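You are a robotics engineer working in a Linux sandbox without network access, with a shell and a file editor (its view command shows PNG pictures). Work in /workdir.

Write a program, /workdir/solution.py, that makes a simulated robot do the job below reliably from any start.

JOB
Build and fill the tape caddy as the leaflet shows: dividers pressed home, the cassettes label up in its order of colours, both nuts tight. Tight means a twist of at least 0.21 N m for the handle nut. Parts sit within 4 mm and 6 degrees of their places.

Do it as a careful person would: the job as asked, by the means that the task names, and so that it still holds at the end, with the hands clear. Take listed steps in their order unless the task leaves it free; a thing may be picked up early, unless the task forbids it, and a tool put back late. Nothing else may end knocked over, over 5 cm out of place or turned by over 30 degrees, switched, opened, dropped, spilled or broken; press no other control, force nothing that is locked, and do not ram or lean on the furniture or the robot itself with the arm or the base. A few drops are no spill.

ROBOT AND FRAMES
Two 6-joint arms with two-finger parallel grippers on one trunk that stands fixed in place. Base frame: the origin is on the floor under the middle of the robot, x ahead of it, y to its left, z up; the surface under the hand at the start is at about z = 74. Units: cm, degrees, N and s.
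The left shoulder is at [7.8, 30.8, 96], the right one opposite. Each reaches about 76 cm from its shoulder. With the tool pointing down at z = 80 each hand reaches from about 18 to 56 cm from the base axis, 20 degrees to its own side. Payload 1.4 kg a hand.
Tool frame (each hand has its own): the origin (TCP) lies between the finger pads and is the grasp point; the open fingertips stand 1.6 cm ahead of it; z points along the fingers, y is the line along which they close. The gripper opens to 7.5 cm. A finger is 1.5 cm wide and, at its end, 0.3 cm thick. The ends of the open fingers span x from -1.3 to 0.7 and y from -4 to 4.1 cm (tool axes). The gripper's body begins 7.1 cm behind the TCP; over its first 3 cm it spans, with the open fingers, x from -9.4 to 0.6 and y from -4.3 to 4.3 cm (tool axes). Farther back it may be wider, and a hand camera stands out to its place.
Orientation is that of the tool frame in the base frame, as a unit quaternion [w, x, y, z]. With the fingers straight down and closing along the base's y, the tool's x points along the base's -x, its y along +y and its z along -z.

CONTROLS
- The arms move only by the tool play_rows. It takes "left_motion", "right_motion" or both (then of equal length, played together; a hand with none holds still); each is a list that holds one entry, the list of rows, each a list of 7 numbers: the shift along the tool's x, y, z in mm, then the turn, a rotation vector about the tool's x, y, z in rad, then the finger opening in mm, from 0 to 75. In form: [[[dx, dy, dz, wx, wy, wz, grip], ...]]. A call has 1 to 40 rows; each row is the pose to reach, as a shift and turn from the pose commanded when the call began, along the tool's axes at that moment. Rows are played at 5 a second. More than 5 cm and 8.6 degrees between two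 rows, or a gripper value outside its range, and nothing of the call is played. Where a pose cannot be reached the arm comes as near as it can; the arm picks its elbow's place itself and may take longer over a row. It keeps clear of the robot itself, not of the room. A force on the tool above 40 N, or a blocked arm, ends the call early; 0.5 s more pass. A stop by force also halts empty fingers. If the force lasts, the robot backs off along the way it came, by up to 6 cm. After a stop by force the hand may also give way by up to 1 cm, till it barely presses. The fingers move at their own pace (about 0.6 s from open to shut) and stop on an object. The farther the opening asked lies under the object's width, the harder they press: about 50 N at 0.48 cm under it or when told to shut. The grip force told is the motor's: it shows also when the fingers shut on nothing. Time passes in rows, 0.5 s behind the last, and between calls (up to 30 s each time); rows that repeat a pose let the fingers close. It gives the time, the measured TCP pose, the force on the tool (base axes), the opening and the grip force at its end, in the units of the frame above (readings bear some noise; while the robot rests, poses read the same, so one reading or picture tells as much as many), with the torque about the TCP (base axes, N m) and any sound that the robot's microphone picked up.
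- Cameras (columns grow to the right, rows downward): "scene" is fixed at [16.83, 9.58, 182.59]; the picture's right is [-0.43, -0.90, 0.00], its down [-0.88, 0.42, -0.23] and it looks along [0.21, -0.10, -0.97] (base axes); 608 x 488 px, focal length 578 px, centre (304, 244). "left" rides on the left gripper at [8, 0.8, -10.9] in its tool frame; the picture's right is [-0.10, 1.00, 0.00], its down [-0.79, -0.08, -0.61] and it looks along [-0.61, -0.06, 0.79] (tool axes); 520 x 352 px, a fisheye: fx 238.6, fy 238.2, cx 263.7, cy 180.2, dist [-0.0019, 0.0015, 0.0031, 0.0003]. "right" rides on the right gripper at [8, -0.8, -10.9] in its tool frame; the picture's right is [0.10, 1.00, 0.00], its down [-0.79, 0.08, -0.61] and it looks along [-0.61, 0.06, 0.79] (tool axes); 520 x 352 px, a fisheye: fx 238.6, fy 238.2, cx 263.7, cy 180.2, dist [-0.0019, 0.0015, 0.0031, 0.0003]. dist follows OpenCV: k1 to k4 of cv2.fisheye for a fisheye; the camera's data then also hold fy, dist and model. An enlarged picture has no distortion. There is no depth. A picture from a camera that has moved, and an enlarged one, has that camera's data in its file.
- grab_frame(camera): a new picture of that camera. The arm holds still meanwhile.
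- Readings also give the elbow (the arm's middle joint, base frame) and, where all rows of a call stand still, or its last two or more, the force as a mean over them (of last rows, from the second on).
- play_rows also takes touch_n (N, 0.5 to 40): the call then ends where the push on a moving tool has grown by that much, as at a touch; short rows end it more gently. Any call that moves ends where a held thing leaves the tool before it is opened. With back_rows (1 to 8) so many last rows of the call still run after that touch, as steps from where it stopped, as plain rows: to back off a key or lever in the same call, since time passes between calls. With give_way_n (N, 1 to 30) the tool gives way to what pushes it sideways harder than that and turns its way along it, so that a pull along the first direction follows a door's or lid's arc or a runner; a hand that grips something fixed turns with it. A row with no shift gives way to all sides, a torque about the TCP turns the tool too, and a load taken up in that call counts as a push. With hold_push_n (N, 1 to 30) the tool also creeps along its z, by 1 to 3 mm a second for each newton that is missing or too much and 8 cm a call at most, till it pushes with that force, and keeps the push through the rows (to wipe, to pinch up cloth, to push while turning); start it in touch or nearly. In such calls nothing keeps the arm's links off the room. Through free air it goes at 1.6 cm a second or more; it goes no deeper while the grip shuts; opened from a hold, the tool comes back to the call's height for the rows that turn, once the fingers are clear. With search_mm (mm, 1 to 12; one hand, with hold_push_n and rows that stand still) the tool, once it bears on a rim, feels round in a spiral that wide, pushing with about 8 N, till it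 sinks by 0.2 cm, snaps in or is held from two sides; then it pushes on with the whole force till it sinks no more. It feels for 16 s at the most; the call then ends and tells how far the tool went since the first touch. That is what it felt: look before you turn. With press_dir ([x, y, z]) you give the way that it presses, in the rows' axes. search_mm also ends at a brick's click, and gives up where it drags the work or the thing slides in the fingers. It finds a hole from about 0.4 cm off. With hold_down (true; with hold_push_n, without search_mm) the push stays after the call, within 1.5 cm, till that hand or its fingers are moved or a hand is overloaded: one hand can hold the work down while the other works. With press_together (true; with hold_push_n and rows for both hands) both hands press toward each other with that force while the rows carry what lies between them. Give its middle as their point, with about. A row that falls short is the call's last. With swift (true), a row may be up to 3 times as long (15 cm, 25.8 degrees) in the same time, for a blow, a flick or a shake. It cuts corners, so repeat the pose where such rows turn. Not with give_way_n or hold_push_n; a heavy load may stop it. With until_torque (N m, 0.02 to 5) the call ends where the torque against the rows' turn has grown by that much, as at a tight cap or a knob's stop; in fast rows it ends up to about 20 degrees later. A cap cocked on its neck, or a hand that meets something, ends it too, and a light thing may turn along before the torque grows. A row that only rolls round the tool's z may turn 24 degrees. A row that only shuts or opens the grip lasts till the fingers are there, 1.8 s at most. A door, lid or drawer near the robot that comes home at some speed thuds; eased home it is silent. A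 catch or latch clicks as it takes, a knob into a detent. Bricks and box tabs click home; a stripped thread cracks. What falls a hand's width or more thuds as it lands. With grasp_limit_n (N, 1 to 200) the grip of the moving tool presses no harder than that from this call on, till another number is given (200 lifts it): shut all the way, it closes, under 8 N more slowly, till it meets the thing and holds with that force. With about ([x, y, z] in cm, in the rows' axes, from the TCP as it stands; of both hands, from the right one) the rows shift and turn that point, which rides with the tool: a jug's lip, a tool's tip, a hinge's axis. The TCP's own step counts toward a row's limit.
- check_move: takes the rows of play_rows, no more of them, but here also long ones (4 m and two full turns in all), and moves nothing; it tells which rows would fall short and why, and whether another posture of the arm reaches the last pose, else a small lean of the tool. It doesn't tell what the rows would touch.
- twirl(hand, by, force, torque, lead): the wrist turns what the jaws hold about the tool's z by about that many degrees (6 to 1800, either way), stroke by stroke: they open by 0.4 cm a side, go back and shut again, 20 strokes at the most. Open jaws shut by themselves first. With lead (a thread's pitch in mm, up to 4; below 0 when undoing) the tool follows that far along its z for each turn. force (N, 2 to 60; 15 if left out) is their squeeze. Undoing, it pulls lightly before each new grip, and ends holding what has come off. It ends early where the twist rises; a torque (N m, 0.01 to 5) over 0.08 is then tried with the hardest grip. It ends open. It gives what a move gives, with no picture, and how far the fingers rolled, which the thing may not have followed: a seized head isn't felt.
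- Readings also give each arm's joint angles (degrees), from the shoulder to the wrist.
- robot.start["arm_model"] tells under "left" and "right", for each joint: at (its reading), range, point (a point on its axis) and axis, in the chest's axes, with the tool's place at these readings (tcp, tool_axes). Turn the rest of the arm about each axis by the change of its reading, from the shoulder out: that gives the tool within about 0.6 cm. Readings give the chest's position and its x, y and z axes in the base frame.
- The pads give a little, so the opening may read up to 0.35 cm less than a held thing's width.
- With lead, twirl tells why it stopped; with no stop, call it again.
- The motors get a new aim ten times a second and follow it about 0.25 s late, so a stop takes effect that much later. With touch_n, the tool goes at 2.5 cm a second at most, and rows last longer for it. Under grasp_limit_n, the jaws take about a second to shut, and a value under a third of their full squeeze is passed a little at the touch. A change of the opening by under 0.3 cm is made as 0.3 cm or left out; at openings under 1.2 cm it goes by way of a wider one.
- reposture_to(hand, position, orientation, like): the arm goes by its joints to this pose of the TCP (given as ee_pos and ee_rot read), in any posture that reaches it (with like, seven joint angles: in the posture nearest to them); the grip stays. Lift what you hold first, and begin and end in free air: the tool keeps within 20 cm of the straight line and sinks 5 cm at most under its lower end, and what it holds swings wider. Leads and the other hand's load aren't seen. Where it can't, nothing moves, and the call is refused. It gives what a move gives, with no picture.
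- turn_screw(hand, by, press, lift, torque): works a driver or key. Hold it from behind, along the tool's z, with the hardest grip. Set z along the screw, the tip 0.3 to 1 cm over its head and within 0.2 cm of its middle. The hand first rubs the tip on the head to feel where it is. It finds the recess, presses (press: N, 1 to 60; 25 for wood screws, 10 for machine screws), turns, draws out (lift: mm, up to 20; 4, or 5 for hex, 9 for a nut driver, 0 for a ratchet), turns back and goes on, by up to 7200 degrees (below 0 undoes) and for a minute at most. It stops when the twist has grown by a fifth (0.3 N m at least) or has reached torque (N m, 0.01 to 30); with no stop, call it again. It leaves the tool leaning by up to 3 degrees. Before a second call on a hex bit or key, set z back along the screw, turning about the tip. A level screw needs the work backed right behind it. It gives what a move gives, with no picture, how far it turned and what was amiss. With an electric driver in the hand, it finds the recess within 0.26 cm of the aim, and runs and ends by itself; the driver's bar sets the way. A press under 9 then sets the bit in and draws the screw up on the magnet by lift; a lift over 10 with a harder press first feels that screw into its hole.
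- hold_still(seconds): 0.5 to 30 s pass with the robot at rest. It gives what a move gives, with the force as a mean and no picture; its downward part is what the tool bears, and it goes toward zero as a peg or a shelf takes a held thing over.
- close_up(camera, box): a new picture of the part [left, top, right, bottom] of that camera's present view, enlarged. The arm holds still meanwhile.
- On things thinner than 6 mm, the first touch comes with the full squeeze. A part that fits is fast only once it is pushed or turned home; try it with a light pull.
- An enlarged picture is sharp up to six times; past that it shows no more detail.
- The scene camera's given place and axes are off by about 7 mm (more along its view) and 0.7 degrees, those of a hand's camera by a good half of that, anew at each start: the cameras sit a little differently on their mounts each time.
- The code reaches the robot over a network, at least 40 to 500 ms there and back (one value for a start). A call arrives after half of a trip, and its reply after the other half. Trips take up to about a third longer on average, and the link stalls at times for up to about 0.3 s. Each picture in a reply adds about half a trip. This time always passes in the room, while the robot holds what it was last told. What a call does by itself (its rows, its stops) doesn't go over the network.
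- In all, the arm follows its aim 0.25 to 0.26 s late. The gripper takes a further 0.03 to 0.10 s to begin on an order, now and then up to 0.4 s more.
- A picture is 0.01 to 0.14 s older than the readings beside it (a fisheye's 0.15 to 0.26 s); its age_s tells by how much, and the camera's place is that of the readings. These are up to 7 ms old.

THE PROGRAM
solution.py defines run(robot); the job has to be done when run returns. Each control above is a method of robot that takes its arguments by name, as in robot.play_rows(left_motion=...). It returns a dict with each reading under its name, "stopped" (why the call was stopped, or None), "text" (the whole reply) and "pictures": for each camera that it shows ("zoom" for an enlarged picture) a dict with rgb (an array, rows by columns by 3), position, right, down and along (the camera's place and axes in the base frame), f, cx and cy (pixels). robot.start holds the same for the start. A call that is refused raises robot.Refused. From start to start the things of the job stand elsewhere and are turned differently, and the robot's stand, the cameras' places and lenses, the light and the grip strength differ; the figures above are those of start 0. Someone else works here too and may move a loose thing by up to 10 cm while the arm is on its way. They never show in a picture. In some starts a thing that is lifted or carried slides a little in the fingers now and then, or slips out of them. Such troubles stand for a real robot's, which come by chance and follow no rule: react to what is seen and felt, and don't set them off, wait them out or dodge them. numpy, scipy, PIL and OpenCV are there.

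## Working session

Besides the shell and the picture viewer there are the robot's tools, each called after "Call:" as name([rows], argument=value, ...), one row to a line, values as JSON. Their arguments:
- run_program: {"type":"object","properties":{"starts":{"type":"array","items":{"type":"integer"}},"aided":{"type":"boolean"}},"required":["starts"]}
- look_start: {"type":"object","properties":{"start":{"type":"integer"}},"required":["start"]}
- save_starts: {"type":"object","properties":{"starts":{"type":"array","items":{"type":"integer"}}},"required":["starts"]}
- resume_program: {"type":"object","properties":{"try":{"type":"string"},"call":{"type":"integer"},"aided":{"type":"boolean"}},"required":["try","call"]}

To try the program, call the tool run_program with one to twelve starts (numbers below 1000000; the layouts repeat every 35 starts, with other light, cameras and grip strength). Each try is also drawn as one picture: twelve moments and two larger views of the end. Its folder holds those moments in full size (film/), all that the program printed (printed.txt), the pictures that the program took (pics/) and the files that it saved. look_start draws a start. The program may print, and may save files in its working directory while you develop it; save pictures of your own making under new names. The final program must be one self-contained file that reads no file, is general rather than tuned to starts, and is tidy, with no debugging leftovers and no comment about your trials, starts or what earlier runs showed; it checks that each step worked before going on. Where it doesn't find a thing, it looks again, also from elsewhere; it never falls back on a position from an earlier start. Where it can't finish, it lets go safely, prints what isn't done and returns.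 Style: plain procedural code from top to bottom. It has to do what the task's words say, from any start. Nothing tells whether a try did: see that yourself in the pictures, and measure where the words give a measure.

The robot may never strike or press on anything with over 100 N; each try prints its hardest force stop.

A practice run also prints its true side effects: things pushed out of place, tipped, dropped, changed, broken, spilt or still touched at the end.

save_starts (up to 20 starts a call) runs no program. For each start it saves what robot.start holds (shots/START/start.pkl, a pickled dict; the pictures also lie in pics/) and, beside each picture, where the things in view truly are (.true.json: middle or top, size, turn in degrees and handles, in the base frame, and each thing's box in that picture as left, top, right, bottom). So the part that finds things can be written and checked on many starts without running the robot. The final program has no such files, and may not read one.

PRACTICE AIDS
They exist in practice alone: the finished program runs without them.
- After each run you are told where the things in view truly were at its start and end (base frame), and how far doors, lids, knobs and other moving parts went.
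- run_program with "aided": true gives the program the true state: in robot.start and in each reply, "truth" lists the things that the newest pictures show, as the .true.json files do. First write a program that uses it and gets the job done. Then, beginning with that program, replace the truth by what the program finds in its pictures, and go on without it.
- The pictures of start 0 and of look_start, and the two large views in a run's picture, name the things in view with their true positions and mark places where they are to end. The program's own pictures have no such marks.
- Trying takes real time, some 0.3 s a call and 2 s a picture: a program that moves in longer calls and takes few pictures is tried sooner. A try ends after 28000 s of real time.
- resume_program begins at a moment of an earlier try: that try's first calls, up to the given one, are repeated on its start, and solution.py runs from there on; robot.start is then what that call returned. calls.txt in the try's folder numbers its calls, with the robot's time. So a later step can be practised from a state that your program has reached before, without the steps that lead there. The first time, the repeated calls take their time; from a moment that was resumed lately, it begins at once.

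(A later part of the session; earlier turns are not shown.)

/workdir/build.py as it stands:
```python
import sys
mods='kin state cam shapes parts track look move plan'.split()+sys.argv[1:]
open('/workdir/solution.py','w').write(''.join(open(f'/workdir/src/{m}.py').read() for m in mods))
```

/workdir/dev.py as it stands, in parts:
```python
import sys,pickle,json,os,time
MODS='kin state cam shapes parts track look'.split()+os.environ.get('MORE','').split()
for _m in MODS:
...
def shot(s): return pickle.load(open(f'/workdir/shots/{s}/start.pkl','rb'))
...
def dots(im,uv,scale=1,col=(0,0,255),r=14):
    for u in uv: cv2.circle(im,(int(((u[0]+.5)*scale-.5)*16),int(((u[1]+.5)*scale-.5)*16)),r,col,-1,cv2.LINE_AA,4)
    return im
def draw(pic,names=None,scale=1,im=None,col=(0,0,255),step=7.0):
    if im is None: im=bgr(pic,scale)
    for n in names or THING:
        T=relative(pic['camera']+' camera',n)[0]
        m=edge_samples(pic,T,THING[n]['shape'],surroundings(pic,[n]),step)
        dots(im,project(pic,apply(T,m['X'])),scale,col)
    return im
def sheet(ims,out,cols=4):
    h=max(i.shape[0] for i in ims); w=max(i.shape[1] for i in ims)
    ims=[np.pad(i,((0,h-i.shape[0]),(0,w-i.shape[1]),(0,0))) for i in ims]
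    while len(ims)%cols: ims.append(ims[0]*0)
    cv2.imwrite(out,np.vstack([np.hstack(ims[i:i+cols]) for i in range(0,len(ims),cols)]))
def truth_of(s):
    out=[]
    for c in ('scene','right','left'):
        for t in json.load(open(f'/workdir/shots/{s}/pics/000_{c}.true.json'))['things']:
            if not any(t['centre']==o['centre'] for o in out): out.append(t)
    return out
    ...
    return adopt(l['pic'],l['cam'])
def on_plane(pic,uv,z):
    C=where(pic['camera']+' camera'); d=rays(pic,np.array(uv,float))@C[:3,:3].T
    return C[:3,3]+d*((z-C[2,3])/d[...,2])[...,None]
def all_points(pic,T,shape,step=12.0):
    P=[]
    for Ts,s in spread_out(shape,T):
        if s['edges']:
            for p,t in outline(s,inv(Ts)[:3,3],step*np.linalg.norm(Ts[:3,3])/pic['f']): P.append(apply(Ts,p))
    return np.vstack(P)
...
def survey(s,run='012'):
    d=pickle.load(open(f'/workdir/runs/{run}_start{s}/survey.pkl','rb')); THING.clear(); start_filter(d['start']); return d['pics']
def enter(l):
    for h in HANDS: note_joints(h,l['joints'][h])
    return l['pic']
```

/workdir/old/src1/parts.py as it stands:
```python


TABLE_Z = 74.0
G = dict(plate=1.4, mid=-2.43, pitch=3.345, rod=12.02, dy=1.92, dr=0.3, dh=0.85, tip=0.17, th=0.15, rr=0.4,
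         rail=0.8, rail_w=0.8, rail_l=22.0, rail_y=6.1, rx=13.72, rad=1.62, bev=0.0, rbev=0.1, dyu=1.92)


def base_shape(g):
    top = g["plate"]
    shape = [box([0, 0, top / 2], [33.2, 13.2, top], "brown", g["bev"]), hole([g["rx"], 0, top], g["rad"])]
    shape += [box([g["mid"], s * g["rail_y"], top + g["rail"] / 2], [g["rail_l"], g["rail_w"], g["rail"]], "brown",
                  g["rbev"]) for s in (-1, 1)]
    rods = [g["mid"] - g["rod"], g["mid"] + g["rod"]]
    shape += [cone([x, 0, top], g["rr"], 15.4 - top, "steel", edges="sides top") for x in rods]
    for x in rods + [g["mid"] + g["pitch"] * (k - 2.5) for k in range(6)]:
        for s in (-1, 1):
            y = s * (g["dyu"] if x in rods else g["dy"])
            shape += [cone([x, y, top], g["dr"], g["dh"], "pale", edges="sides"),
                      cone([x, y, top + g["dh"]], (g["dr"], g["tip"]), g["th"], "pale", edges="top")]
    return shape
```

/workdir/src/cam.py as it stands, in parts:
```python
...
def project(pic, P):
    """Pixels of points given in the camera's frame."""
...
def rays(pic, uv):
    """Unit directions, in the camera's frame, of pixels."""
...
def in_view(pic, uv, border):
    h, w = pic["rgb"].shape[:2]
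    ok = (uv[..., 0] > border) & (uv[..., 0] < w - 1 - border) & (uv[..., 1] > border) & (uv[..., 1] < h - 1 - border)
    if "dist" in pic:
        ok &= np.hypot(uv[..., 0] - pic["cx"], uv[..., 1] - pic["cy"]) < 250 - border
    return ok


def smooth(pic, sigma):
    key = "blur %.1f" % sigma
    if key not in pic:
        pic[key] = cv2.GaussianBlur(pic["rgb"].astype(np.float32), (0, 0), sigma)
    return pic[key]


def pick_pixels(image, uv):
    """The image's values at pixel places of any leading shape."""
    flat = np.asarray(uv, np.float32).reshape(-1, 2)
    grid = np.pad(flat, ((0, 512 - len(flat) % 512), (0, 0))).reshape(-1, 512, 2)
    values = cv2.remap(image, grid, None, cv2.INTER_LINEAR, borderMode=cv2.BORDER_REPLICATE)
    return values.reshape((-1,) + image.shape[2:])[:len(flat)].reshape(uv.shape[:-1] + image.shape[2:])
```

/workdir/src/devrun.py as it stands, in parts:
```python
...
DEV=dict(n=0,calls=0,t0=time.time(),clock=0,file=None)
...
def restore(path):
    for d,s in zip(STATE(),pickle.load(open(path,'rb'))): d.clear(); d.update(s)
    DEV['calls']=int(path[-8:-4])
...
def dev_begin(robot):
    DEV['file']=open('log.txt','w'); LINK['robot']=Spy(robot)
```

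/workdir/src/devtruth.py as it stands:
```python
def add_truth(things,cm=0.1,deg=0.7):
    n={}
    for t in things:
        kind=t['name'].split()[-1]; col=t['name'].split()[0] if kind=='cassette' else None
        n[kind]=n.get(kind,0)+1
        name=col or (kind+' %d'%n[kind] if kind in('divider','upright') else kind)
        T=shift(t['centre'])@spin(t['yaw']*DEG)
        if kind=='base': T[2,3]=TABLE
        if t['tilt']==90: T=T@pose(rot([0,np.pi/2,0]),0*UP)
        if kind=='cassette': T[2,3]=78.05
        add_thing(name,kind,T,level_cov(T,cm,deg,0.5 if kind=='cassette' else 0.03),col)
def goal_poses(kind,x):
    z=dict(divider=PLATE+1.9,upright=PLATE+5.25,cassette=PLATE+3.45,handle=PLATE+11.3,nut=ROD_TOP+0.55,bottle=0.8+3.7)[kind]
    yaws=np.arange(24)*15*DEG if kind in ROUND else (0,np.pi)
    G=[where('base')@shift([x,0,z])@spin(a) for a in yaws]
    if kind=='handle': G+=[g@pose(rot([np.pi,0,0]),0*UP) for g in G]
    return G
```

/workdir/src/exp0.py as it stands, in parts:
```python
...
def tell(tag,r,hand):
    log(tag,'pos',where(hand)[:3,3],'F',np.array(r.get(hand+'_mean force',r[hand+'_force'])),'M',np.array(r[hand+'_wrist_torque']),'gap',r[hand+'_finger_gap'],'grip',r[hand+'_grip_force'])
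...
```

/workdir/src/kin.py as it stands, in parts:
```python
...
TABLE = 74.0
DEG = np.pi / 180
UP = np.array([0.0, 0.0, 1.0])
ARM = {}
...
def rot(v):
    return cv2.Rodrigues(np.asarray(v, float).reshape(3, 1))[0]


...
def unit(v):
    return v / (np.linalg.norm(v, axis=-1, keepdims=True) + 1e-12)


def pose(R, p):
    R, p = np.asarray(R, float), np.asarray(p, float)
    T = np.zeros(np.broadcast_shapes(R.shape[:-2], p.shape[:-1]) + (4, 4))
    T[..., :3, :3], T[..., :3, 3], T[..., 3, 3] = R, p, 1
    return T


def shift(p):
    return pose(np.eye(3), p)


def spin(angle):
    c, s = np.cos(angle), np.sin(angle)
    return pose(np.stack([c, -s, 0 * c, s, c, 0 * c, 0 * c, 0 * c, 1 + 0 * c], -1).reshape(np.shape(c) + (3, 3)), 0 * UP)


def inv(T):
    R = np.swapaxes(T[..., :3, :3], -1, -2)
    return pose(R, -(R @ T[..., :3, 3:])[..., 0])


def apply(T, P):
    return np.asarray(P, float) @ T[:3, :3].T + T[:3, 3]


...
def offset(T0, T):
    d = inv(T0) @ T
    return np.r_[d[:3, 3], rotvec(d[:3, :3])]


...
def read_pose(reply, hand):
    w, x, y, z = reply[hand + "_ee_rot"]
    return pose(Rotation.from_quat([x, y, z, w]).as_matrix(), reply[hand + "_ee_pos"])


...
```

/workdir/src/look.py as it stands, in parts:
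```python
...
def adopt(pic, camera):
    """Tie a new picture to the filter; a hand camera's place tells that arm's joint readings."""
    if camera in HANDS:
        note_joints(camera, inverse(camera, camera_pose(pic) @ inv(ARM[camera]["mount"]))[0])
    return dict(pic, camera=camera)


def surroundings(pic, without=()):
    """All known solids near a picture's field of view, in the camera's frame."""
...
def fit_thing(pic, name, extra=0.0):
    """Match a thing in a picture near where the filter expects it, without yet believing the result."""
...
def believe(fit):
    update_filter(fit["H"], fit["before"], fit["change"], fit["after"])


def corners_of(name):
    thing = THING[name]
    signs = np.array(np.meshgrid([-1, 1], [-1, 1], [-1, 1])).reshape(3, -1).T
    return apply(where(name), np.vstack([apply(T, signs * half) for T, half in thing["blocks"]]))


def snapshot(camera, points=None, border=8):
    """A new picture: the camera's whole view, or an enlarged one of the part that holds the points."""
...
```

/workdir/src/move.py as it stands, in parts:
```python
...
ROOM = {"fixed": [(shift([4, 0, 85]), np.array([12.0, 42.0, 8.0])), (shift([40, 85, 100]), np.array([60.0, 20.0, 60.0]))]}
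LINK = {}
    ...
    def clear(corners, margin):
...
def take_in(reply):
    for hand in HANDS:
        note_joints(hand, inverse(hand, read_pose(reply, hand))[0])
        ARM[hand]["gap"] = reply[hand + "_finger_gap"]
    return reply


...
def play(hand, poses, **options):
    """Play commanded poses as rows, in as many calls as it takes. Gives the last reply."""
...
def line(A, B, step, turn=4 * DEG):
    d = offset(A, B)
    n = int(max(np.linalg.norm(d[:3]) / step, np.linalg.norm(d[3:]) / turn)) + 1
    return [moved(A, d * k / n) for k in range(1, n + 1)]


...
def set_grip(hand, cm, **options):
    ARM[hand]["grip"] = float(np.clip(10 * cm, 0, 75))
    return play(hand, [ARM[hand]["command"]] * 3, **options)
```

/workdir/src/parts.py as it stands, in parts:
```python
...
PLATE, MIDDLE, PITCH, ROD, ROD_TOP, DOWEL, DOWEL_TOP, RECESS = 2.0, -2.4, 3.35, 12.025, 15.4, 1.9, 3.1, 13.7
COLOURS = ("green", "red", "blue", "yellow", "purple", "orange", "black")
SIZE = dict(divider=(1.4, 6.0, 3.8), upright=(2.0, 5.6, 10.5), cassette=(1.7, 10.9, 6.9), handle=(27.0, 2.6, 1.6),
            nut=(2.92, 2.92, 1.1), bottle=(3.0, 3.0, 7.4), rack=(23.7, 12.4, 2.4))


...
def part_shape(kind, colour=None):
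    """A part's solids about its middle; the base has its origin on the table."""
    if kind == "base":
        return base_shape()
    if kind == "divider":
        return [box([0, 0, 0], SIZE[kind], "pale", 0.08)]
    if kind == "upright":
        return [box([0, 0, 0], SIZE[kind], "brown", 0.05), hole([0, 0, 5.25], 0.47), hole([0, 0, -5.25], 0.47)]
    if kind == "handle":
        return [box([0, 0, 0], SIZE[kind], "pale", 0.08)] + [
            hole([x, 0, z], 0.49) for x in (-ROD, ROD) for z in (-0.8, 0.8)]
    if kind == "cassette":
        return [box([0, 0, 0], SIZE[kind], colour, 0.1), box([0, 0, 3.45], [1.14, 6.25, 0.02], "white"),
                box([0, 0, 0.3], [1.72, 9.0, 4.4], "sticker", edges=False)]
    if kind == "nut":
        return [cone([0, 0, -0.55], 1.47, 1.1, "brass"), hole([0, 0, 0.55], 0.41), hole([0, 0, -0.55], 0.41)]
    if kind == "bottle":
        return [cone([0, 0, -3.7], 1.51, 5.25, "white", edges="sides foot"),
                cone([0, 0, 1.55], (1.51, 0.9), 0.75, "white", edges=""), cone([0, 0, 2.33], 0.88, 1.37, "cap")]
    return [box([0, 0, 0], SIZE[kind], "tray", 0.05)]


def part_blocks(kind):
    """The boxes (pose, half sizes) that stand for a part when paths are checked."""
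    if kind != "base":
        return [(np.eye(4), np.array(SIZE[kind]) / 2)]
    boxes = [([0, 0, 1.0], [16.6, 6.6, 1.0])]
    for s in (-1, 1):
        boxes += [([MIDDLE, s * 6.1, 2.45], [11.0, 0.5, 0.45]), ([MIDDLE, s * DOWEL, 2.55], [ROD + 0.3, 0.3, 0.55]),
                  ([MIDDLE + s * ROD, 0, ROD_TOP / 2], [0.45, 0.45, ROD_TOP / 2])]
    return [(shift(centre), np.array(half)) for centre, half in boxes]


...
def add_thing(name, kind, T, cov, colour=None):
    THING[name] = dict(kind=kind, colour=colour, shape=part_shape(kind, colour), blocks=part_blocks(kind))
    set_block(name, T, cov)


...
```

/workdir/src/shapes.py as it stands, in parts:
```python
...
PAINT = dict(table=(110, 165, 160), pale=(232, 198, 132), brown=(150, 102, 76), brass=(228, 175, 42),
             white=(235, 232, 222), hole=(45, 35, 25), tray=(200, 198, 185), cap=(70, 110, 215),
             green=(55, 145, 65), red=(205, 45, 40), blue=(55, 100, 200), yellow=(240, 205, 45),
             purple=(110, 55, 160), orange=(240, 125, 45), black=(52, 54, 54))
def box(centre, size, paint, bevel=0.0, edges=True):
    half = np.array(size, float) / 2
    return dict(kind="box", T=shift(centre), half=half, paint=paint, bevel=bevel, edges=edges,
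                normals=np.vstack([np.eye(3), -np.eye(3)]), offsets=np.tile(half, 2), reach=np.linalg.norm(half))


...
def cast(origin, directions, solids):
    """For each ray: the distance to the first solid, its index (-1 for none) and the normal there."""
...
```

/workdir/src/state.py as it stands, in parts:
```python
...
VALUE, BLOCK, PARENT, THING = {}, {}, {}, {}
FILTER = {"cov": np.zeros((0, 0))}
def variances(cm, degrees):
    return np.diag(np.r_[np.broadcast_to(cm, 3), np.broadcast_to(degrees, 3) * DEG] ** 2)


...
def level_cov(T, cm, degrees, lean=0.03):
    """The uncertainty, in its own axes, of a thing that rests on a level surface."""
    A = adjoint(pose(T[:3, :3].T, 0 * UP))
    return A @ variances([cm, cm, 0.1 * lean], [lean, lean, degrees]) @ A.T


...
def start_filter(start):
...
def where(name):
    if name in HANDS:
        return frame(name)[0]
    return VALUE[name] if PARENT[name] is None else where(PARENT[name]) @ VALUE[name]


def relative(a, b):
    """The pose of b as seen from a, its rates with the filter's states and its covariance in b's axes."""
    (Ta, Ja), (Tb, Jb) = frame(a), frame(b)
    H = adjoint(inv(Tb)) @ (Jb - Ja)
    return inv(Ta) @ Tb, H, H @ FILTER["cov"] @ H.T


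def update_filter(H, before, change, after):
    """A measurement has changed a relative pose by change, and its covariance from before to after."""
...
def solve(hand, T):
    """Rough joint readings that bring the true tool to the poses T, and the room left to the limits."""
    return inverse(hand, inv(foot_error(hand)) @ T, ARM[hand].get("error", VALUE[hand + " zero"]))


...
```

View /workdir/v/a.jpg

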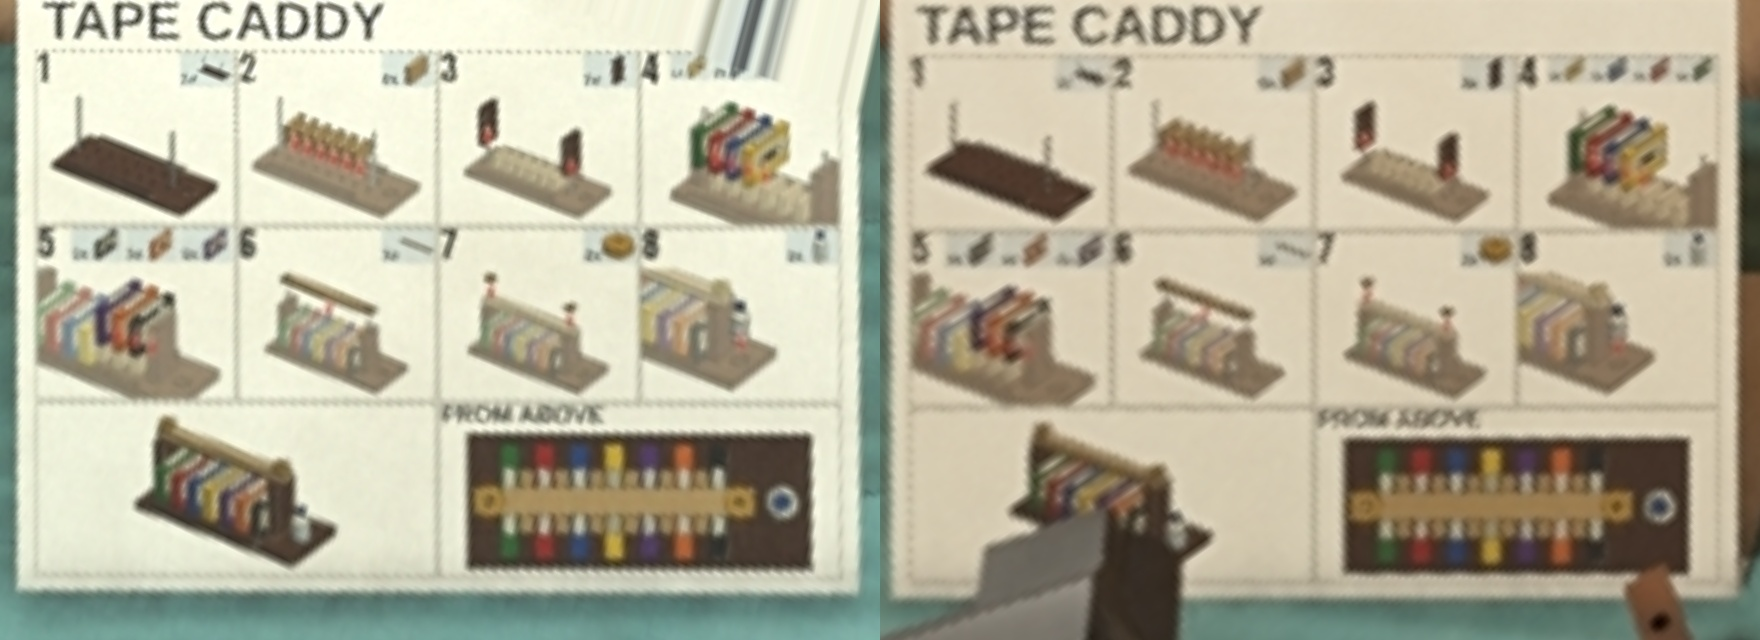

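```bash
cd /workdir; python - <<'E'
import re
p='src/parts.py'; s=open(p).read()
s=s.replace('''nut=(2.92, 2.92, 1.1), bottle=(3.0, 3.0, 7.4), rack=(23.7, 12.4, 2.4))
''','''nut=(2.92, 2.92, 1.1), bottle=(3.0, 3.0, 7.4), rack=(23.7, 12.4, 2.4), leaflet=(0.2, 42.3, 30.4))
RACK_SLOTS = [np.array([3.3 * (k - 3), 0, 2.85]) for k in range(7)]
PANEL = np.array([-0.11, -10.0, -10.3])
''')
s=s.replace('''    return [box([0, 0, 0], SIZE[kind], "tray", 0.05)]
''','''    if kind == "leaflet":
        return [box([0, 0, 0], SIZE[kind], "white"), box(PANEL, [0.02, 17.2, 6.85], "brown")]
    return [box([0, 0, 0], SIZE[kind], "tray", 0.05)] + [
        dict(s, T=shift(slot) @ s["T"]) for slot in RACK_SLOTS for s in part_shape("cassette", "mixed")]
''')
s=s.replace('''    if kind != "base":
        return [(np.eye(4), np.array(SIZE[kind]) / 2)]
''','''    if kind == "leaflet":
        return [(shift([1.5, 0, 0]), np.array([2.2, 21.8, 15.8]))]
    if kind != "base":
        return [(np.eye(4), np.array(SIZE[kind]) / 2)]
''')
open(p,'w').write(s)
p='src/state.py'; s=open(p).read()
s=s.replace('''ARM[hand].get("error", VALUE[hand + " zero"]))''','''VALUE[hand + " zero"])''')
s+='''

def tie(name, to, noise):
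    """Make a new thing's error follow that of the frame it was found from, but for the noise."""
    _, H, cov = relative(to, name)
    P, gain = FILTER["cov"], np.zeros(H.T.shape)
    gain[BLOCK[name]] = np.linalg.solve(cov + noise, H @ P).T[BLOCK[name]]
    A = np.eye(len(P)) - gain @ H
    FILTER["cov"] = A @ P @ A.T + gain @ noise @ gain.T


def attach(name, parent):
    """From now on a thing rides with this hand or thing (None: it stays where it is)."""
    T, H, cov = relative(parent, name)
    own, P = BLOCK[name], FILTER["cov"]
    cross = H @ P
    P[own, :], P[:, own] = cross, cross.T
    P[own, own] = cov
    VALUE[name], PARENT[name] = T, parent


def observe(a, b, T, noise):
    """Tell the filter that b lies at T as seen from a, with this covariance in b's axes."""
    T0, H, cov = relative(a, b)
    gain = cov @ np.linalg.inv(cov + noise)
    update_filter(H, cov, gain @ offset(T0, T), cov - gain @ cov)
'''
open(p,'w').write(s)
E
cat > src/find.py <<'E'


# ---------------------------------------------------------------- finding things

# Colours against the table's own: log(red / green), log(blue / green) and log(green), each with its spread.
TONE = dict(table=((0, 0, -0.15), (0.09, 0.075, 0.75)), pale=((0.45, -0.28, 0.18), (0.09, 0.13, 0.36)),
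            brown=((0.53, -0.16, -0.5), (0.14, 0.13, 0.42)), shade=((0.47, -0.28, -0.75), (0.2, 0.2, 0.85)),
            brass=((0.55, -1.05, -0.1), (0.25, 0.55, 0.8)), white=((0.28, 0.0, 0.3), (0.09, 0.1, 0.55)),
            cap=((-0.1, 0.5, -0.5), (0.25, 0.22, 0.8)), green=((-0.27, -0.5, 0.0), (0.22, 0.22, 0.7)),
            red=((1.25, -0.1, -0.7), (0.4, 0.2, 0.8)), blue=((-0.1, 0.5, -0.25), (0.22, 0.2, 0.7)),
            yellow=((0.37, -1.0, 0.35), (0.12, 0.5, 0.6)), purple=((0.58, 0.58, -0.5), (0.22, 0.25, 0.7)),
            orange=((0.77, -0.68, 0.0), (0.18, 0.3, 0.6)), black=((0.28, 0.0, -0.8), (0.13, 0.13, 0.5)))
LOOKS = dict(base=("brown", "shade"), divider=("pale", "shade"), handle=("pale", "shade"), upright=("brown", "shade"),
             nut=("brass", "brass"), bottle=("cap", "white"), leaflet=("white", "white"))


def pixel_grid(pic, step):
    h, w = pic["rgb"].shape[:2]
    return np.stack(np.meshgrid(np.arange(0.0, w, step), np.arange(0.0, h, step)), -1)


def on_plane(pic, uv, z):
    """Where the rays of pixels meet the level plane at height z; far away for those that never do."""
    C = where(pic["camera"] + " camera")
    d = rays(pic, uv) @ C[:3, :3].T
    return C[:3, 3] + d * ((z - C[2, 3]) / np.minimum(d[..., 2], -1e-3))[..., None]


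def tones(pic):
    """The picture's colours against the table's, which takes out the camera's brightness and colour cast."""
    if "tones" not in pic:
        rgb, P = smooth(pic, 0.8)[::4, ::4], on_plane(pic, pixel_grid(pic, 4), TABLE)
        r, g, b = np.moveaxis(rgb, -1, 0)
        table = (np.abs(P[..., 0] - 52) < 30) & (np.abs(P[..., 1]) < 55) & (g > 1.15 * r) & (b > r) & (g > 50)
        if table.mean() > 0.12 or pic["camera"] + " tint" not in ROOM:
            ROOM[pic["camera"] + " tint"] = np.median(rgb[table], 0) if table.any() else np.array(PAINT["table"])
        L = np.log((smooth(pic, 0.8) + 6) / (ROOM[pic["camera"] + " tint"] + 6)).astype(np.float32)
        pic["tones"] = np.stack([L[..., 0] - L[..., 1], L[..., 2] - L[..., 1], L[..., 1]], -1)
    return pic["tones"]


def likeness(tone, paint):
    """From 1 for the paint's own colour down to 0."""
    centre, spread = np.array(TONE[paint], np.float32)
    return 1 / (1 + np.sum(((tone - centre) / spread) ** 2, -1) ** 3 / 3)


def map_table(pic):
    """Widen the known outline of the table by what this picture shows of it."""
    bare = (likeness(tones(pic), "table") > 0.6) & (tones(pic)[..., 2] > -0.5)
    bare = cv2.morphologyEx(bare.astype(np.uint8), cv2.MORPH_OPEN, np.ones((7, 7)))[::3, ::3] > 0
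    P = on_plane(pic, pixel_grid(pic, 3)[bare], TABLE)[:, :2]
    P = np.vstack([P[(np.abs(P[:, 0] - 62) < 48) & (np.abs(P[:, 1]) < 80)], ROOM.get("outline", np.zeros((0, 2)))])
    if len(P) > 20:
        outer = ConvexHull(P)
        ROOM["outline"], ROOM["sides"] = P[outer.vertices], outer.equations


def table_margin(P):
    """How far inside the table's outline points lie."""
    return -(P[..., :2] @ ROOM["sides"][:, :2].T + ROOM["sides"][:, 2]).max(-1)


def evidence(pic, kind, colour):
    """Two maps, for a thing's top and its sides: up to 1 where a pixel not yet explained has their colour,
    down to -1 on the bare table."""
    tone, grid, solids = tones(pic), pixel_grid(pic, 4), surroundings(pic)
    index = cast(0 * UP, rays(pic, grid).reshape(-1, 3), solids)[1].reshape(grid.shape[:2])
    wood = np.array([s["paint"] == "brown" for _, s in solids] + [False])[index]
    off = ~in_view(pic, grid, -2) | (kind != "leaflet") & (table_margin(on_plane(pic, grid, TABLE + 1)) < -4)

    def enlarge(mask):
        return cv2.resize(mask.astype(np.uint8), tone.shape[1::-1], interpolation=cv2.INTER_NEAREST) > 0

    known = cv2.dilate(((index >= 0) | off).astype(np.uint8), np.ones((2, 2)))
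    bare = likeness(tone, "table")
    if kind in LOOKS:
        top, side = (likeness(tone, paint) for paint in LOOKS[kind])
    else:
        top = np.max([likeness(tone, paint) for paint in (COLOURS[:6] if kind == "rack" else [colour])], 0)
        top = side = np.maximum(top, 0.45 * (1 - bare) * (1 - likeness(tone, "pale")) * (1 - likeness(tone, "brown")))
    maps = [np.where(enlarge(known), 0, 1.2 * like - 0.2 - 0.8 * bare) for like in (top, np.maximum(side, 0.8 * top))]
    if kind not in ("upright", "base", "leaflet", "rack"):
        maps[0] = np.where(enlarge(cv2.erode(wood.astype(np.uint8), np.ones((3, 3)))), 1.3 * top - 0.3, maps[0])
    return np.pad(np.stack(maps, -1), ((1, 1), (1, 1), (0, 0))).astype(np.float32)


@lru_cache(None)
def skin(kind):
    """Points on a thing's surface, each with its normal times the area it stands for."""
    solids = dict(bottle=part_shape("bottle")[::2], rack=part_shape("rack")[:1] + [
        box(RACK_SLOTS[3], [21.5, 10.9, 6.9], "mixed")]).get(kind, part_shape(kind, "mixed")[:1])
    points, normals = [], []
    for s in solids:
        half = s["half"]
        cell = np.sqrt(half @ np.roll(half, 1) * 8 / 110)
        for i in range(3):
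            counts = np.where(np.arange(3) == i, 1, np.clip(np.round(2 * half / cell), 2, 14)).astype(int)
            P = np.stack(np.meshgrid(*[(np.arange(n) + 0.5) / n * 2 - 1 for n in counts]), -1).reshape(-1, 3)
            for sign in (-1, 1):
                P[:, i] = sign
                Q, N = P.copy(), np.tile(sign * np.eye(3)[i] * 4 * half.prod() / half[i] / len(P), (len(P), 1))
                if s["kind"] == "cone":
                    Q[:, :2] = unit(P[:, :2]) * np.abs(P[:, :2]).max(1, keepdims=True)
                    N = 0.8 * (N if i == 2 else Q * [1, 1, 0] * np.linalg.norm(N[0]))
                points.append(apply(s["T"], Q * half))
                normals.append(N)
    return np.vstack(points), np.vstack(normals)


def stances(kind):
    """The ways a thing may be found resting on the table, one for each that looks different."""
    if kind == "base":
        return [shift(TABLE * UP)]
    if kind == "leaflet":
        return [pose(rot([0, 30 * DEG, 0]), (TABLE + 13.15) * UP)]
    turns = dict(divider=[(0, 90, 0), (0, 0, 0), (90, 0, 0)], upright=[(0, 0, 0), (0, 90, 0), (90, 0, 0)],
                 cassette=[(0, 90, 0), (0, 0, 0), (90, 0, 0)], handle=[(0, 0, 0), (90, 0, 0)],
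                 bottle=[(0, 0, 0), (90, 0, 0)]).get(kind, [(0, 0, 0)])
    turns = [rot(np.radians(turn)) for turn in turns]
    return [pose(R, UP * (TABLE + np.abs(R[2]) @ SIZE[kind] / 2)) for R in turns]


def explained(pic, maps, kind, stance, spots):
    """For poses (x, y, yaw): the area of the picture that a thing would explain there, and all that it covers."""
    points, normals = skin(kind)
    upper = normals @ stance[2, :3] > -1e-6
    points, normals = points[upper], normals[upper]
    top = points[:, 2] > 2.3 if kind == "bottle" else unit(normals) @ stance[2, :3] > 0.45
    T = inv(where(pic["camera"] + " camera")) @ shift(spots * [1, 1, 0]) @ spin(spots[:, 2]) @ stance
    turn = np.swapaxes(T[:, :3, :3], 1, 2)
    P = points @ turn + T[:, None, :3, 3]
    area = np.maximum(-np.sum(unit(P) * (normals @ turn), -1), 0)
    values = pick_pixels(maps, project(pic, P) + 1)
    return np.sum(area * np.where(top, values[..., 0], values[..., 1]), 1), area.sum(1)


def guesses(pic, kind, colour=None, near=None, reach=np.inf, count=3):
    """The poses at which a thing of this kind best explains what is unexplained in a picture, best first."""
    maps, rng, found = evidence(pic, kind, colour), np.random.default_rng(0), []
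    seeds = np.argwhere(cv2.blur(maps[1:-1, 1:-1, 0], (3, 3)) > 0.55)[:, ::-1].astype(float)
    size = np.abs(skin(kind)[0]).max()
    for stance in stances(kind):
        top = apply(stance, skin(kind)[0])[:, 2].max() if kind != "leaflet" else stance[2, 3]
        P = on_plane(pic, seeds, top)
        P = P[(table_margin(P) > -1) & (np.linalg.norm(P[:, :2] - (0 if near is None else near[:2]), axis=1) < reach)]
        if len(P) < 4:
            continue
        P = P[np.unique(np.round(P[:, :2] / min(size / 4, 2.0)), axis=0, return_index=True)[1]]
        spots = np.column_stack([P[rng.integers(len(P), size=min(60 * len(P), 2400)), :2], np.zeros(min(60 * len(P), 2400))])
        spots[:, 2] = rng.uniform(-1, 1, len(spots)) * (0.8 if kind == "leaflet" else np.pi)
        score = explained(pic, maps, kind, stance, spots)[0]
        for _ in range(count + 1):
            if score.max() <= 0:
                break
            best = spots[np.argmax(score)]
            score[np.linalg.norm(spots[:, :2] - best[:2], axis=1) < 0.8 * size] = 0
            for width in (1, 0.7, 0.5, 0.35, 0.25, 0.15, 0.1):
                tries = best + width * rng.standard_normal((70, 3)) * [0.25 * size ** 0.8, 0.25 * size ** 0.8, 0.5 / size ** 0.4]
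                tries[0] = best
                gain, area = explained(pic, maps, kind, stance, tries)
                best = tries[np.argsort(-gain)[:3]].mean(0) if width < 0.3 else tries[np.argmax(gain)]
            if gain.max() > 0.3 * area[np.argmax(gain)]:
                found.append((gain.max(), gain.max() / area[np.argmax(gain)], shift(best * [1, 1, 0]) @ spin(best[2]) @ stance))
    found.sort(key=lambda guess: -guess[0])
    log("guesses", kind, [(round(float(g), 1), round(float(q), 2), T[:3, 3].round(1).tolist()) for g, q, T in found[:4]])
    return [T for _, _, T in found]


def suppose(pic, name, kind, T, colour=None):
    """Enter a thing at a pose that was guessed from a picture."""
    add_thing(name, kind, T, level_cov(T, 8.0, 25, 1.0 if kind == "leaflet" else 0.03), colour)
    camera, size = pic["camera"] + " camera", THING[name]["shape"][0]["reach"]
    sight = unit(relative(name, camera)[0][:3, 3])
    noise = variances(0.15 + 0.03 * size, 2 + 12 / size)
    noise[:3, :3] += 9.0 * np.outer(sight, sight)
    tie(name, camera, noise)


def find_in(pic, name, kind, colour=None, near=None, reach=np.inf):
    """Look for a thing in a picture and check each guess in an enlarged one. Tells whether it was found."""
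    tried = []
    THING.pop(name, None)
    for T in guesses(pic, kind, colour, near, reach):
        if len(tried) == 3 or any(np.linalg.norm(T[:2, 3] - p) < 2.5 for p in tried):
            continue
        tried.append(T[:2, 3])
        suppose(pic, name, kind, T, colour)
        corners, size = corners_of(name), THING.pop(name)["shape"][0]["reach"]
        close = snapshot(pic["camera"], corners, 10)
        options = [G for G in guesses(close, kind, colour, T[:3, 3], size + 2, 0)][:2]
        options += [G @ spin(np.pi) for G in options if kind == "base"]
        marks = []
        for G in options:
            suppose(close, name, kind, G, colour)
            fit = fit_thing(close, name)
            marks.append(fit["share"] * min(fit["count"] / 25, 1) - 0.1 * (len(marks) > 0 and kind != "base"))
        log("marks", name, np.array(marks))
        if marks and max(marks) > (0.45 if kind in ("base", "rack", "leaflet") else 0.6):
            suppose(close, name, kind, options[np.argmax(marks)], colour)
            believe(fit_thing(close, name))
            return True
        THING.pop(name, None)
    return False
E
python - <<'E'
p='/workdir/dev.py'; s=open(p).read()
s=s.replace("MODS='kin state cam shapes parts track look'.split()+os.environ.get('MORE','').split()","MODS='kin state cam shapes parts track look find move plan'.split()+os.environ.get('MORE','').split()")
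a=s.index('def on_plane'); b=s.index('def all_points'); s=s[:a]+s[b:]
s+='''
def log(*w): print(*[('%.3g'%x if isinstance(x,float) else x) for x in w])
def fake_zoom(pics):
    def snap(camera,points=None,border=8):
        if points is None: return pics[0]
        P=apply(inv(where(camera+' camera')),points)
        inside=[p for p in pics[1:] if in_view(p,project(p,P),1).all()]
        return dict(inside[0] if inside else pics[0])
    return snap
'''
open(p,'w').write(s)
E
sed -i "s/track look move/track look find move/" build.py
cat > t21.py <<'E'
exec(open('dev.py').read())
ims=[]
for s in map(int,sys.argv[1:]):
    L=survey(s); ROOM.pop('outline',0); pic=enter(L[0]); snapshot=fake_zoom([l['pic'] for l in L[:7]]); map_table(pic); t0=time.time()
    for name in ['leaflet','base','rack','handle','bottle','upright 1','upright 2']+['divider %d'%k for k in range(6)]+['nut 1','nut 2']:
        ok=find_in(pic,name,name.split()[0]); print('  ==',name,ok,where(name)[:3,3] if ok else '',time.time()-t0)
    im=draw(pic,scale=1.5); dots(im,project(pic,apply(inv(where('scene camera')),np.column_stack([ROOM['outline'],np.full(len(ROOM['outline']),74)]))),1.5,(255,0,0),50); ims.append(im)
sheet(ims,'v/a.jpg',2)
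E
python t21.py 0 1 2 3 > v/out.txt; head -48 v/out.txt; grep False v/out.txt
```

```text
guesses leaflet [(844.4, 0.76, [73.2, 6.6, 87.2]), (841.1, 0.76, [72.8, 4.8, 87.2]), (791.1, 0.7, [77.9, 4.2, 87.2]), (643.7, 0.55, [84.6, 8.6, 87.2])]
guesses leaflet [(845.7, 0.76, [72.7, 4.7, 87.2])]
marks leaflet [0.917]
  == leaflet True [71.997  5.143 87.147] 0.26769208908081055
guesses base [(406.7, 0.94, [46.9, -1.3, 74.0]), (405.4, 0.94, [46.9, -0.0, 74.0]), (329.6, 0.76, [46.5, -4.5, 74.0])]
guesses base [(407.7, 0.94, [46.9, -1.7, 74.0])]
marks base [0.912 0.573]
  == base True [45.411 -0.894 74.   ] 0.665410041809082
guesses rack [(265.4, 0.48, [37.1, 31.9, 75.2])]
guesses rack [(291.9, 0.53, [37.1, 32.1, 75.2])]
marks rack [0.845]
  == rack True [35.871 32.132 75.2  ] 1.1611599922180176
guesses handle [(71.2, 0.95, [32.8, -5.8, 74.8]), (50.4, 0.94, [32.7, -5.5, 75.3]), (33.7, 0.63, [33.7, -0.8, 75.3]), (16.5, 0.32, [30.8, -19.6, 75.3])]
guesses handle [(74.1, 0.98, [32.8, -5.6, 74.8]), (50.9, 0.95, [32.5, -5.5, 75.3])]
marks handle [1.    0.334]
  == handle True [32.592 -5.581 74.8  ] 1.5270256996154785
guesses bottle [(9.4, 0.63, [31.6, -24.2, 77.7])]
guesses bottle [(10.0, 0.67, [31.5, -24.2, 77.7])]
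marks bottle [0.9]
  == bottle True [ 31.443 -23.939  77.7  ] 1.763448715209961
guesses upright [(34.5, 0.58, [59.1, -71.5, 75.0]), (34.2, 0.66, [57.6, -69.5, 76.8]), (33.8, 0.57, [54.8, -71.4, 75.0]), (33.6, 0.64, [51.0, -69.6, 76.8])]
guesses upright [(34.3, 0.66, [58.0, -69.5, 76.8]), (33.8, 0.57, [54.8, -71.4, 75.0])]
marks upright 1 [0.16  0.122]
guesses upright [(35.1, 0.59, [58.9, -71.5, 75.0]), (34.6, 0.66, [50.2, -69.5, 76.8])]
marks upright 1 [0.205 0.086]
guesses upright [(35.1, 0.59, [58.9, -71.5, 75.0]), (34.6, 0.66, [55.6, -69.6, 76.8])]
marks upright 1 [0.189 0.063]
  == upright 1 False  2.4759416580200195
guesses upright [(34.5, 0.58, [59.1, -71.5, 75.0]), (34.2, 0.66, [57.6, -69.5, 76.8]), (33.8, 0.57, [54.8, -71.4, 75.0]), (33.6, 0.64, [51.0, -69.6, 76.8])]
guesses upright [(34.3, 0.66, [58.0, -69.5, 76.8]), (33.8, 0.57, [54.8, -71.4, 75.0])]
marks upright 2 [0.16  0.122]
guesses upright [(35.1, 0.59, [58.9, -71.5, 75.0]), (34.6, 0.66, [50.2, -69.5, 76.8])]
marks upright 2 [0.205 0.086]
guesses upright [(35.1, 0.59, [58.9, -71.5, 75.0]), (34.6, 0.66, [55.6, -69.6, 76.8])]
marks upright 2 [0.189 0.063]
  == upright 2 False  3.193938732147217
guesses divider [(22.8, 0.93, [54.3, -37.8, 74.7]), (22.7, 0.93, [37.1, -43.5, 74.7]), (22.7, 0.93, [53.9, -23.6, 74.7]), (22.5, 0.93, [37.7, -24.2, 74.7])]
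guesses divider [(24.0, 0.98, [54.3, -37.9, 74.7]), (14.8, 0.81, [54.0, -37.1, 75.9]), (13.5, 0.84, [53.5, -36.9, 77.0])]
marks divider 0 [0.963 0.233]
  == divider 0 True [ 54.247 -37.72   74.7  ] 3.592823028564453
guesses divider [(22.7, 0.93, [56.9, 5.1, 74.7]), (22.7, 0.93, [53.8, -23.6, 74.7]), (22.5, 0.93, [37.7, -24.1, 74.7]), (20.1, 0.82, [30.9, -31.3, 74.7])]
guesses divider [(24.0, 0.98, [57.0, 5.1, 74.7]), (13.3, 0.86, [56.4, 5.3, 75.9]), (11.2, 0.85, [56.3, 4.9, 77.0])]
marks divider 1 [0.963 0.196]
  == divider 1 True [56.811  5.134 74.7  ] 3.977264165878296
guesses divider [(22.7, 0.93, [37.1, -43.5, 74.7]), (22.7, 0.93, [53.9, -23.6, 74.7]), (22.5, 0.93, [37.7, -24.1, 74.7]), (20.1, 0.82, [30.9, -31.3, 74.7])]
guesses divider [(23.7, 0.98, [37.1, -43.7, 74.7]), (14.0, 0.79, [36.8, -42.9, 75.9]), (12.9, 0.83, [36.5, -42.4, 77.0])]
marks divider 2 [0.963 0.196]
  == divider 2 True [ 37.075 -43.469  74.7  ] 4.352772235870361
  == upright 1 False  2.4759416580200195
  == upright 2 False  3.193938732147217
  == nut 2 False  5.480649471282959
  == handle False  1.3813657760620117
```

View /workdir/v/a.jpg

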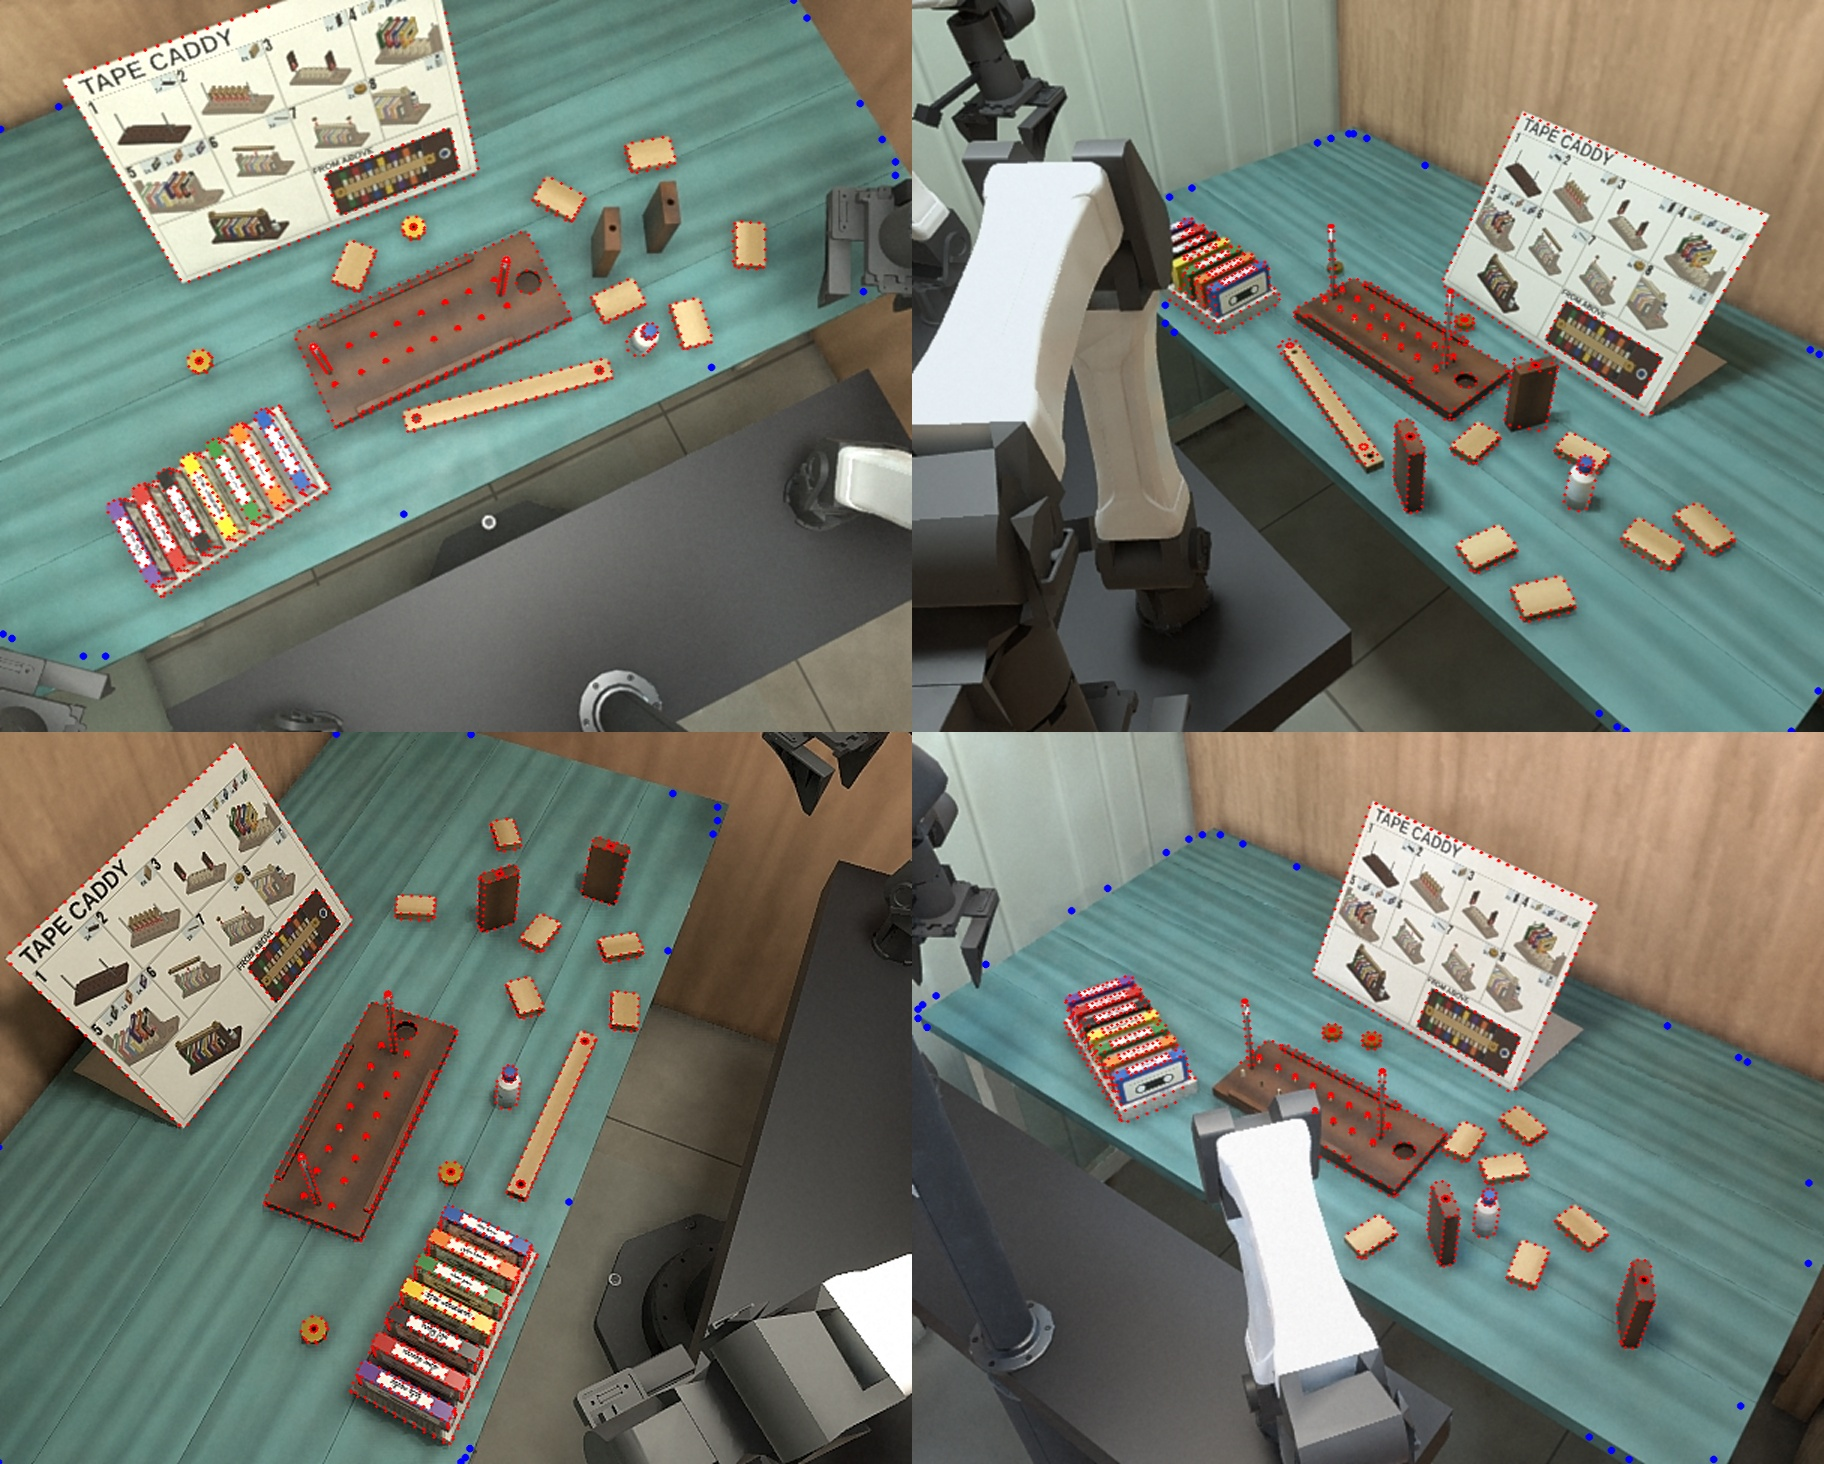

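```bash
cd /workdir; python - <<'E'
p='/workdir/src/find.py'; s=open(p).read()
s=s.replace("table_margin(on_plane(pic, grid, TABLE + 1)) < -4)","table_margin(on_plane(pic, grid, TABLE + 1)) < -2)")
s=s.replace("(table_margin(P) > -1)","(table_margin(P) > 0)")
s=s.replace("2, 14)).astype(int)","2, 26)).astype(int)").replace("* 8 / 110)","* 8 / 150)")
s=s.replace("            if gain.max() > 0.3 * area[np.argmax(gain)]:\n","            if gain.max() > 0.3 * area[np.argmax(gain)] and table_margin(best) > 1:\n")
s=s.replace("noise = variances(0.15 + 0.03 * size, 2 + 12 / size)","noise = variances(0.15 + 0.05 * size, 2 + 12 / size)")
open(p,'w').write(s)
E
cat > t22.py <<'E'
exec(open('dev.py').read())
log=lambda *w:0
for s in range(20):
    st=shot(s); THING.clear(); start_filter(st); ROOM.pop('outline',0); pic=adopt(st['pictures']['scene'],'scene'); tones(pic)
    bare = (likeness(tones(pic), "table") > 0.6) & (tones(pic)[..., 2] > -0.5)
    bare = cv2.morphologyEx(bare.astype(np.uint8), cv2.MORPH_OPEN, np.ones((5, 5)))> 0
    P=on_plane(pic,pixel_grid(pic,1)[bare],74)[:,:2].astype(np.float32)
    (cx,cy),(w,h),a=cv2.minAreaRect(P); b=[t for t in truth_of(s) if 'base' in t['name']][0]['centre']
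    print(s,'x %.0f %.0f y %.0f %.0f'%(P[:,0].min(),P[:,0].max(),P[:,1].min(),P[:,1].max()),'size %.0f %.0f a %.0f'%(w,h,a),b[:2])
E
python t22.py; python t21.py 0 1 2 3 > v/out.txt; grep False v/out.txt; grep '== handle' v/out.txt
```

```text
0 x 25 96 y -68 58 size 71 126 a 0 [45.0, -1.0]
1 x 33 106 y -75 47 size 123 72 a 89 [57.0, -5.8]
2 x 34 107 y -64 71 size 135 72 a 89 [63.5, 17.1]
3 x 27 100 y -69 67 size 136 72 a 90 [50.0, -1.0]
4 x 29 101 y -70 65 size 72 135 a 0 [54.7, -0.2]
5 x 34 106 y -66 66 size 72 131 a 3 [54.4, -0.7]
6 x 29 102 y -70 67 size 136 72 a 90 [48.4, -1.7]
7 x 28 103 y -64 73 size 73 137 a 1 [48.7, 2.5]
8 x 30 104 y -68 69 size 137 74 a 90 [55.6, -6.0]
9 x 22 94 y -69 66 size 71 134 a 0 [46.5, -0.1]
10 x 23 95 y -69 68 size 137 72 a 90 [54.7, 4.9]
11 x 33 105 y -55 83 size 137 72 a 90 [50.8, 11.8]
12 x 28 100 y -62 74 size 136 72 a 90 [52.2, 7.9]
13 x 27 99 y -69 65 size 71 134 a 0 [50.0, -1.0]
14 x 20 93 y -73 64 size 72 136 a 0 [46.9, -1.3]
15 x 28 103 y -69 69 size 74 138 a 1 [48.7, -0.4]
16 x 28 102 y -71 66 size 136 72 a 89 [50.0, -1.0]
17 x 31 104 y -69 68 size 137 73 a 90 [50.0, -1.0]
18 x 28 102 y -59 80 size 139 73 a 89 [50.0, 9.0]
19 x 28 100 y -70 65 size 72 135 a 0 [49.4, -1.5]
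  == rack False  0.8585765361785889
  == nut 2 False  5.945817232131958
  == handle False  1.35569167137146
  == handle True [32.531 -5.543 74.8  ] 1.6757009029388428
  == handle True [ 42.029 -10.506  74.8  ] 1.245044231414795
  == handle True [40.921  6.588 74.8  ] 1.546112060546875
  == handle False  1.35569167137146
```

```bash
cd /workdir
cat > src/exp4.py <<'E'
def truth(word):
    return [(t['centre'],t['yaw'],t['tilt']) for t in DEV.get('truth',[]) if word in t['name'] and t['centre'][2]>76]
def run(robot):
    dev_begin(robot); restore('/workdir/runs/011_start0/state0059.pkl')
    name='divider 3'; hand='right'
    seat=where('base')@shift([MIDDLE+PITCH*0.5,0,3.9])
    h=lambda:(where(name)[2,3]-seat[2,3])*10
    c0=ARM[hand]['command']
    set_grip(hand,0,grasp_limit_n=200)
    r=play(hand,line(c0,up(-1.3)@c0,0.3)); tell('down',r,hand); log(h())
    for f in (5,10,15,20,25,30):
        r=play(hand,[ARM[hand]['command']]*8,hold_push_n=f,press_dir=(-ARM[hand]['command'][2,:3]).tolist()); tell('push %d'%f,r,hand); log(h(),r['text'][:300] if f==5 else '')
        ARM[hand]['command']=read_pose(r,hand)
        r=LINK['robot'].hold_still(seconds=0.5); take_in(r); tell('  after',r,hand); log(h())
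        snapshot('left',corners_of(name)); log(truth('divider'),truth('base'))
    for k in range(4):
        r=play(hand,[up(0.2)@ARM[hand]['command']]*3); tell('pull',r,hand); log(h())
    snapshot('left',corners_of(name)); log(truth('divider'),truth('base'))
E
python build.py devrun devtruth exp0 exp4
```

```text
(no output)
```

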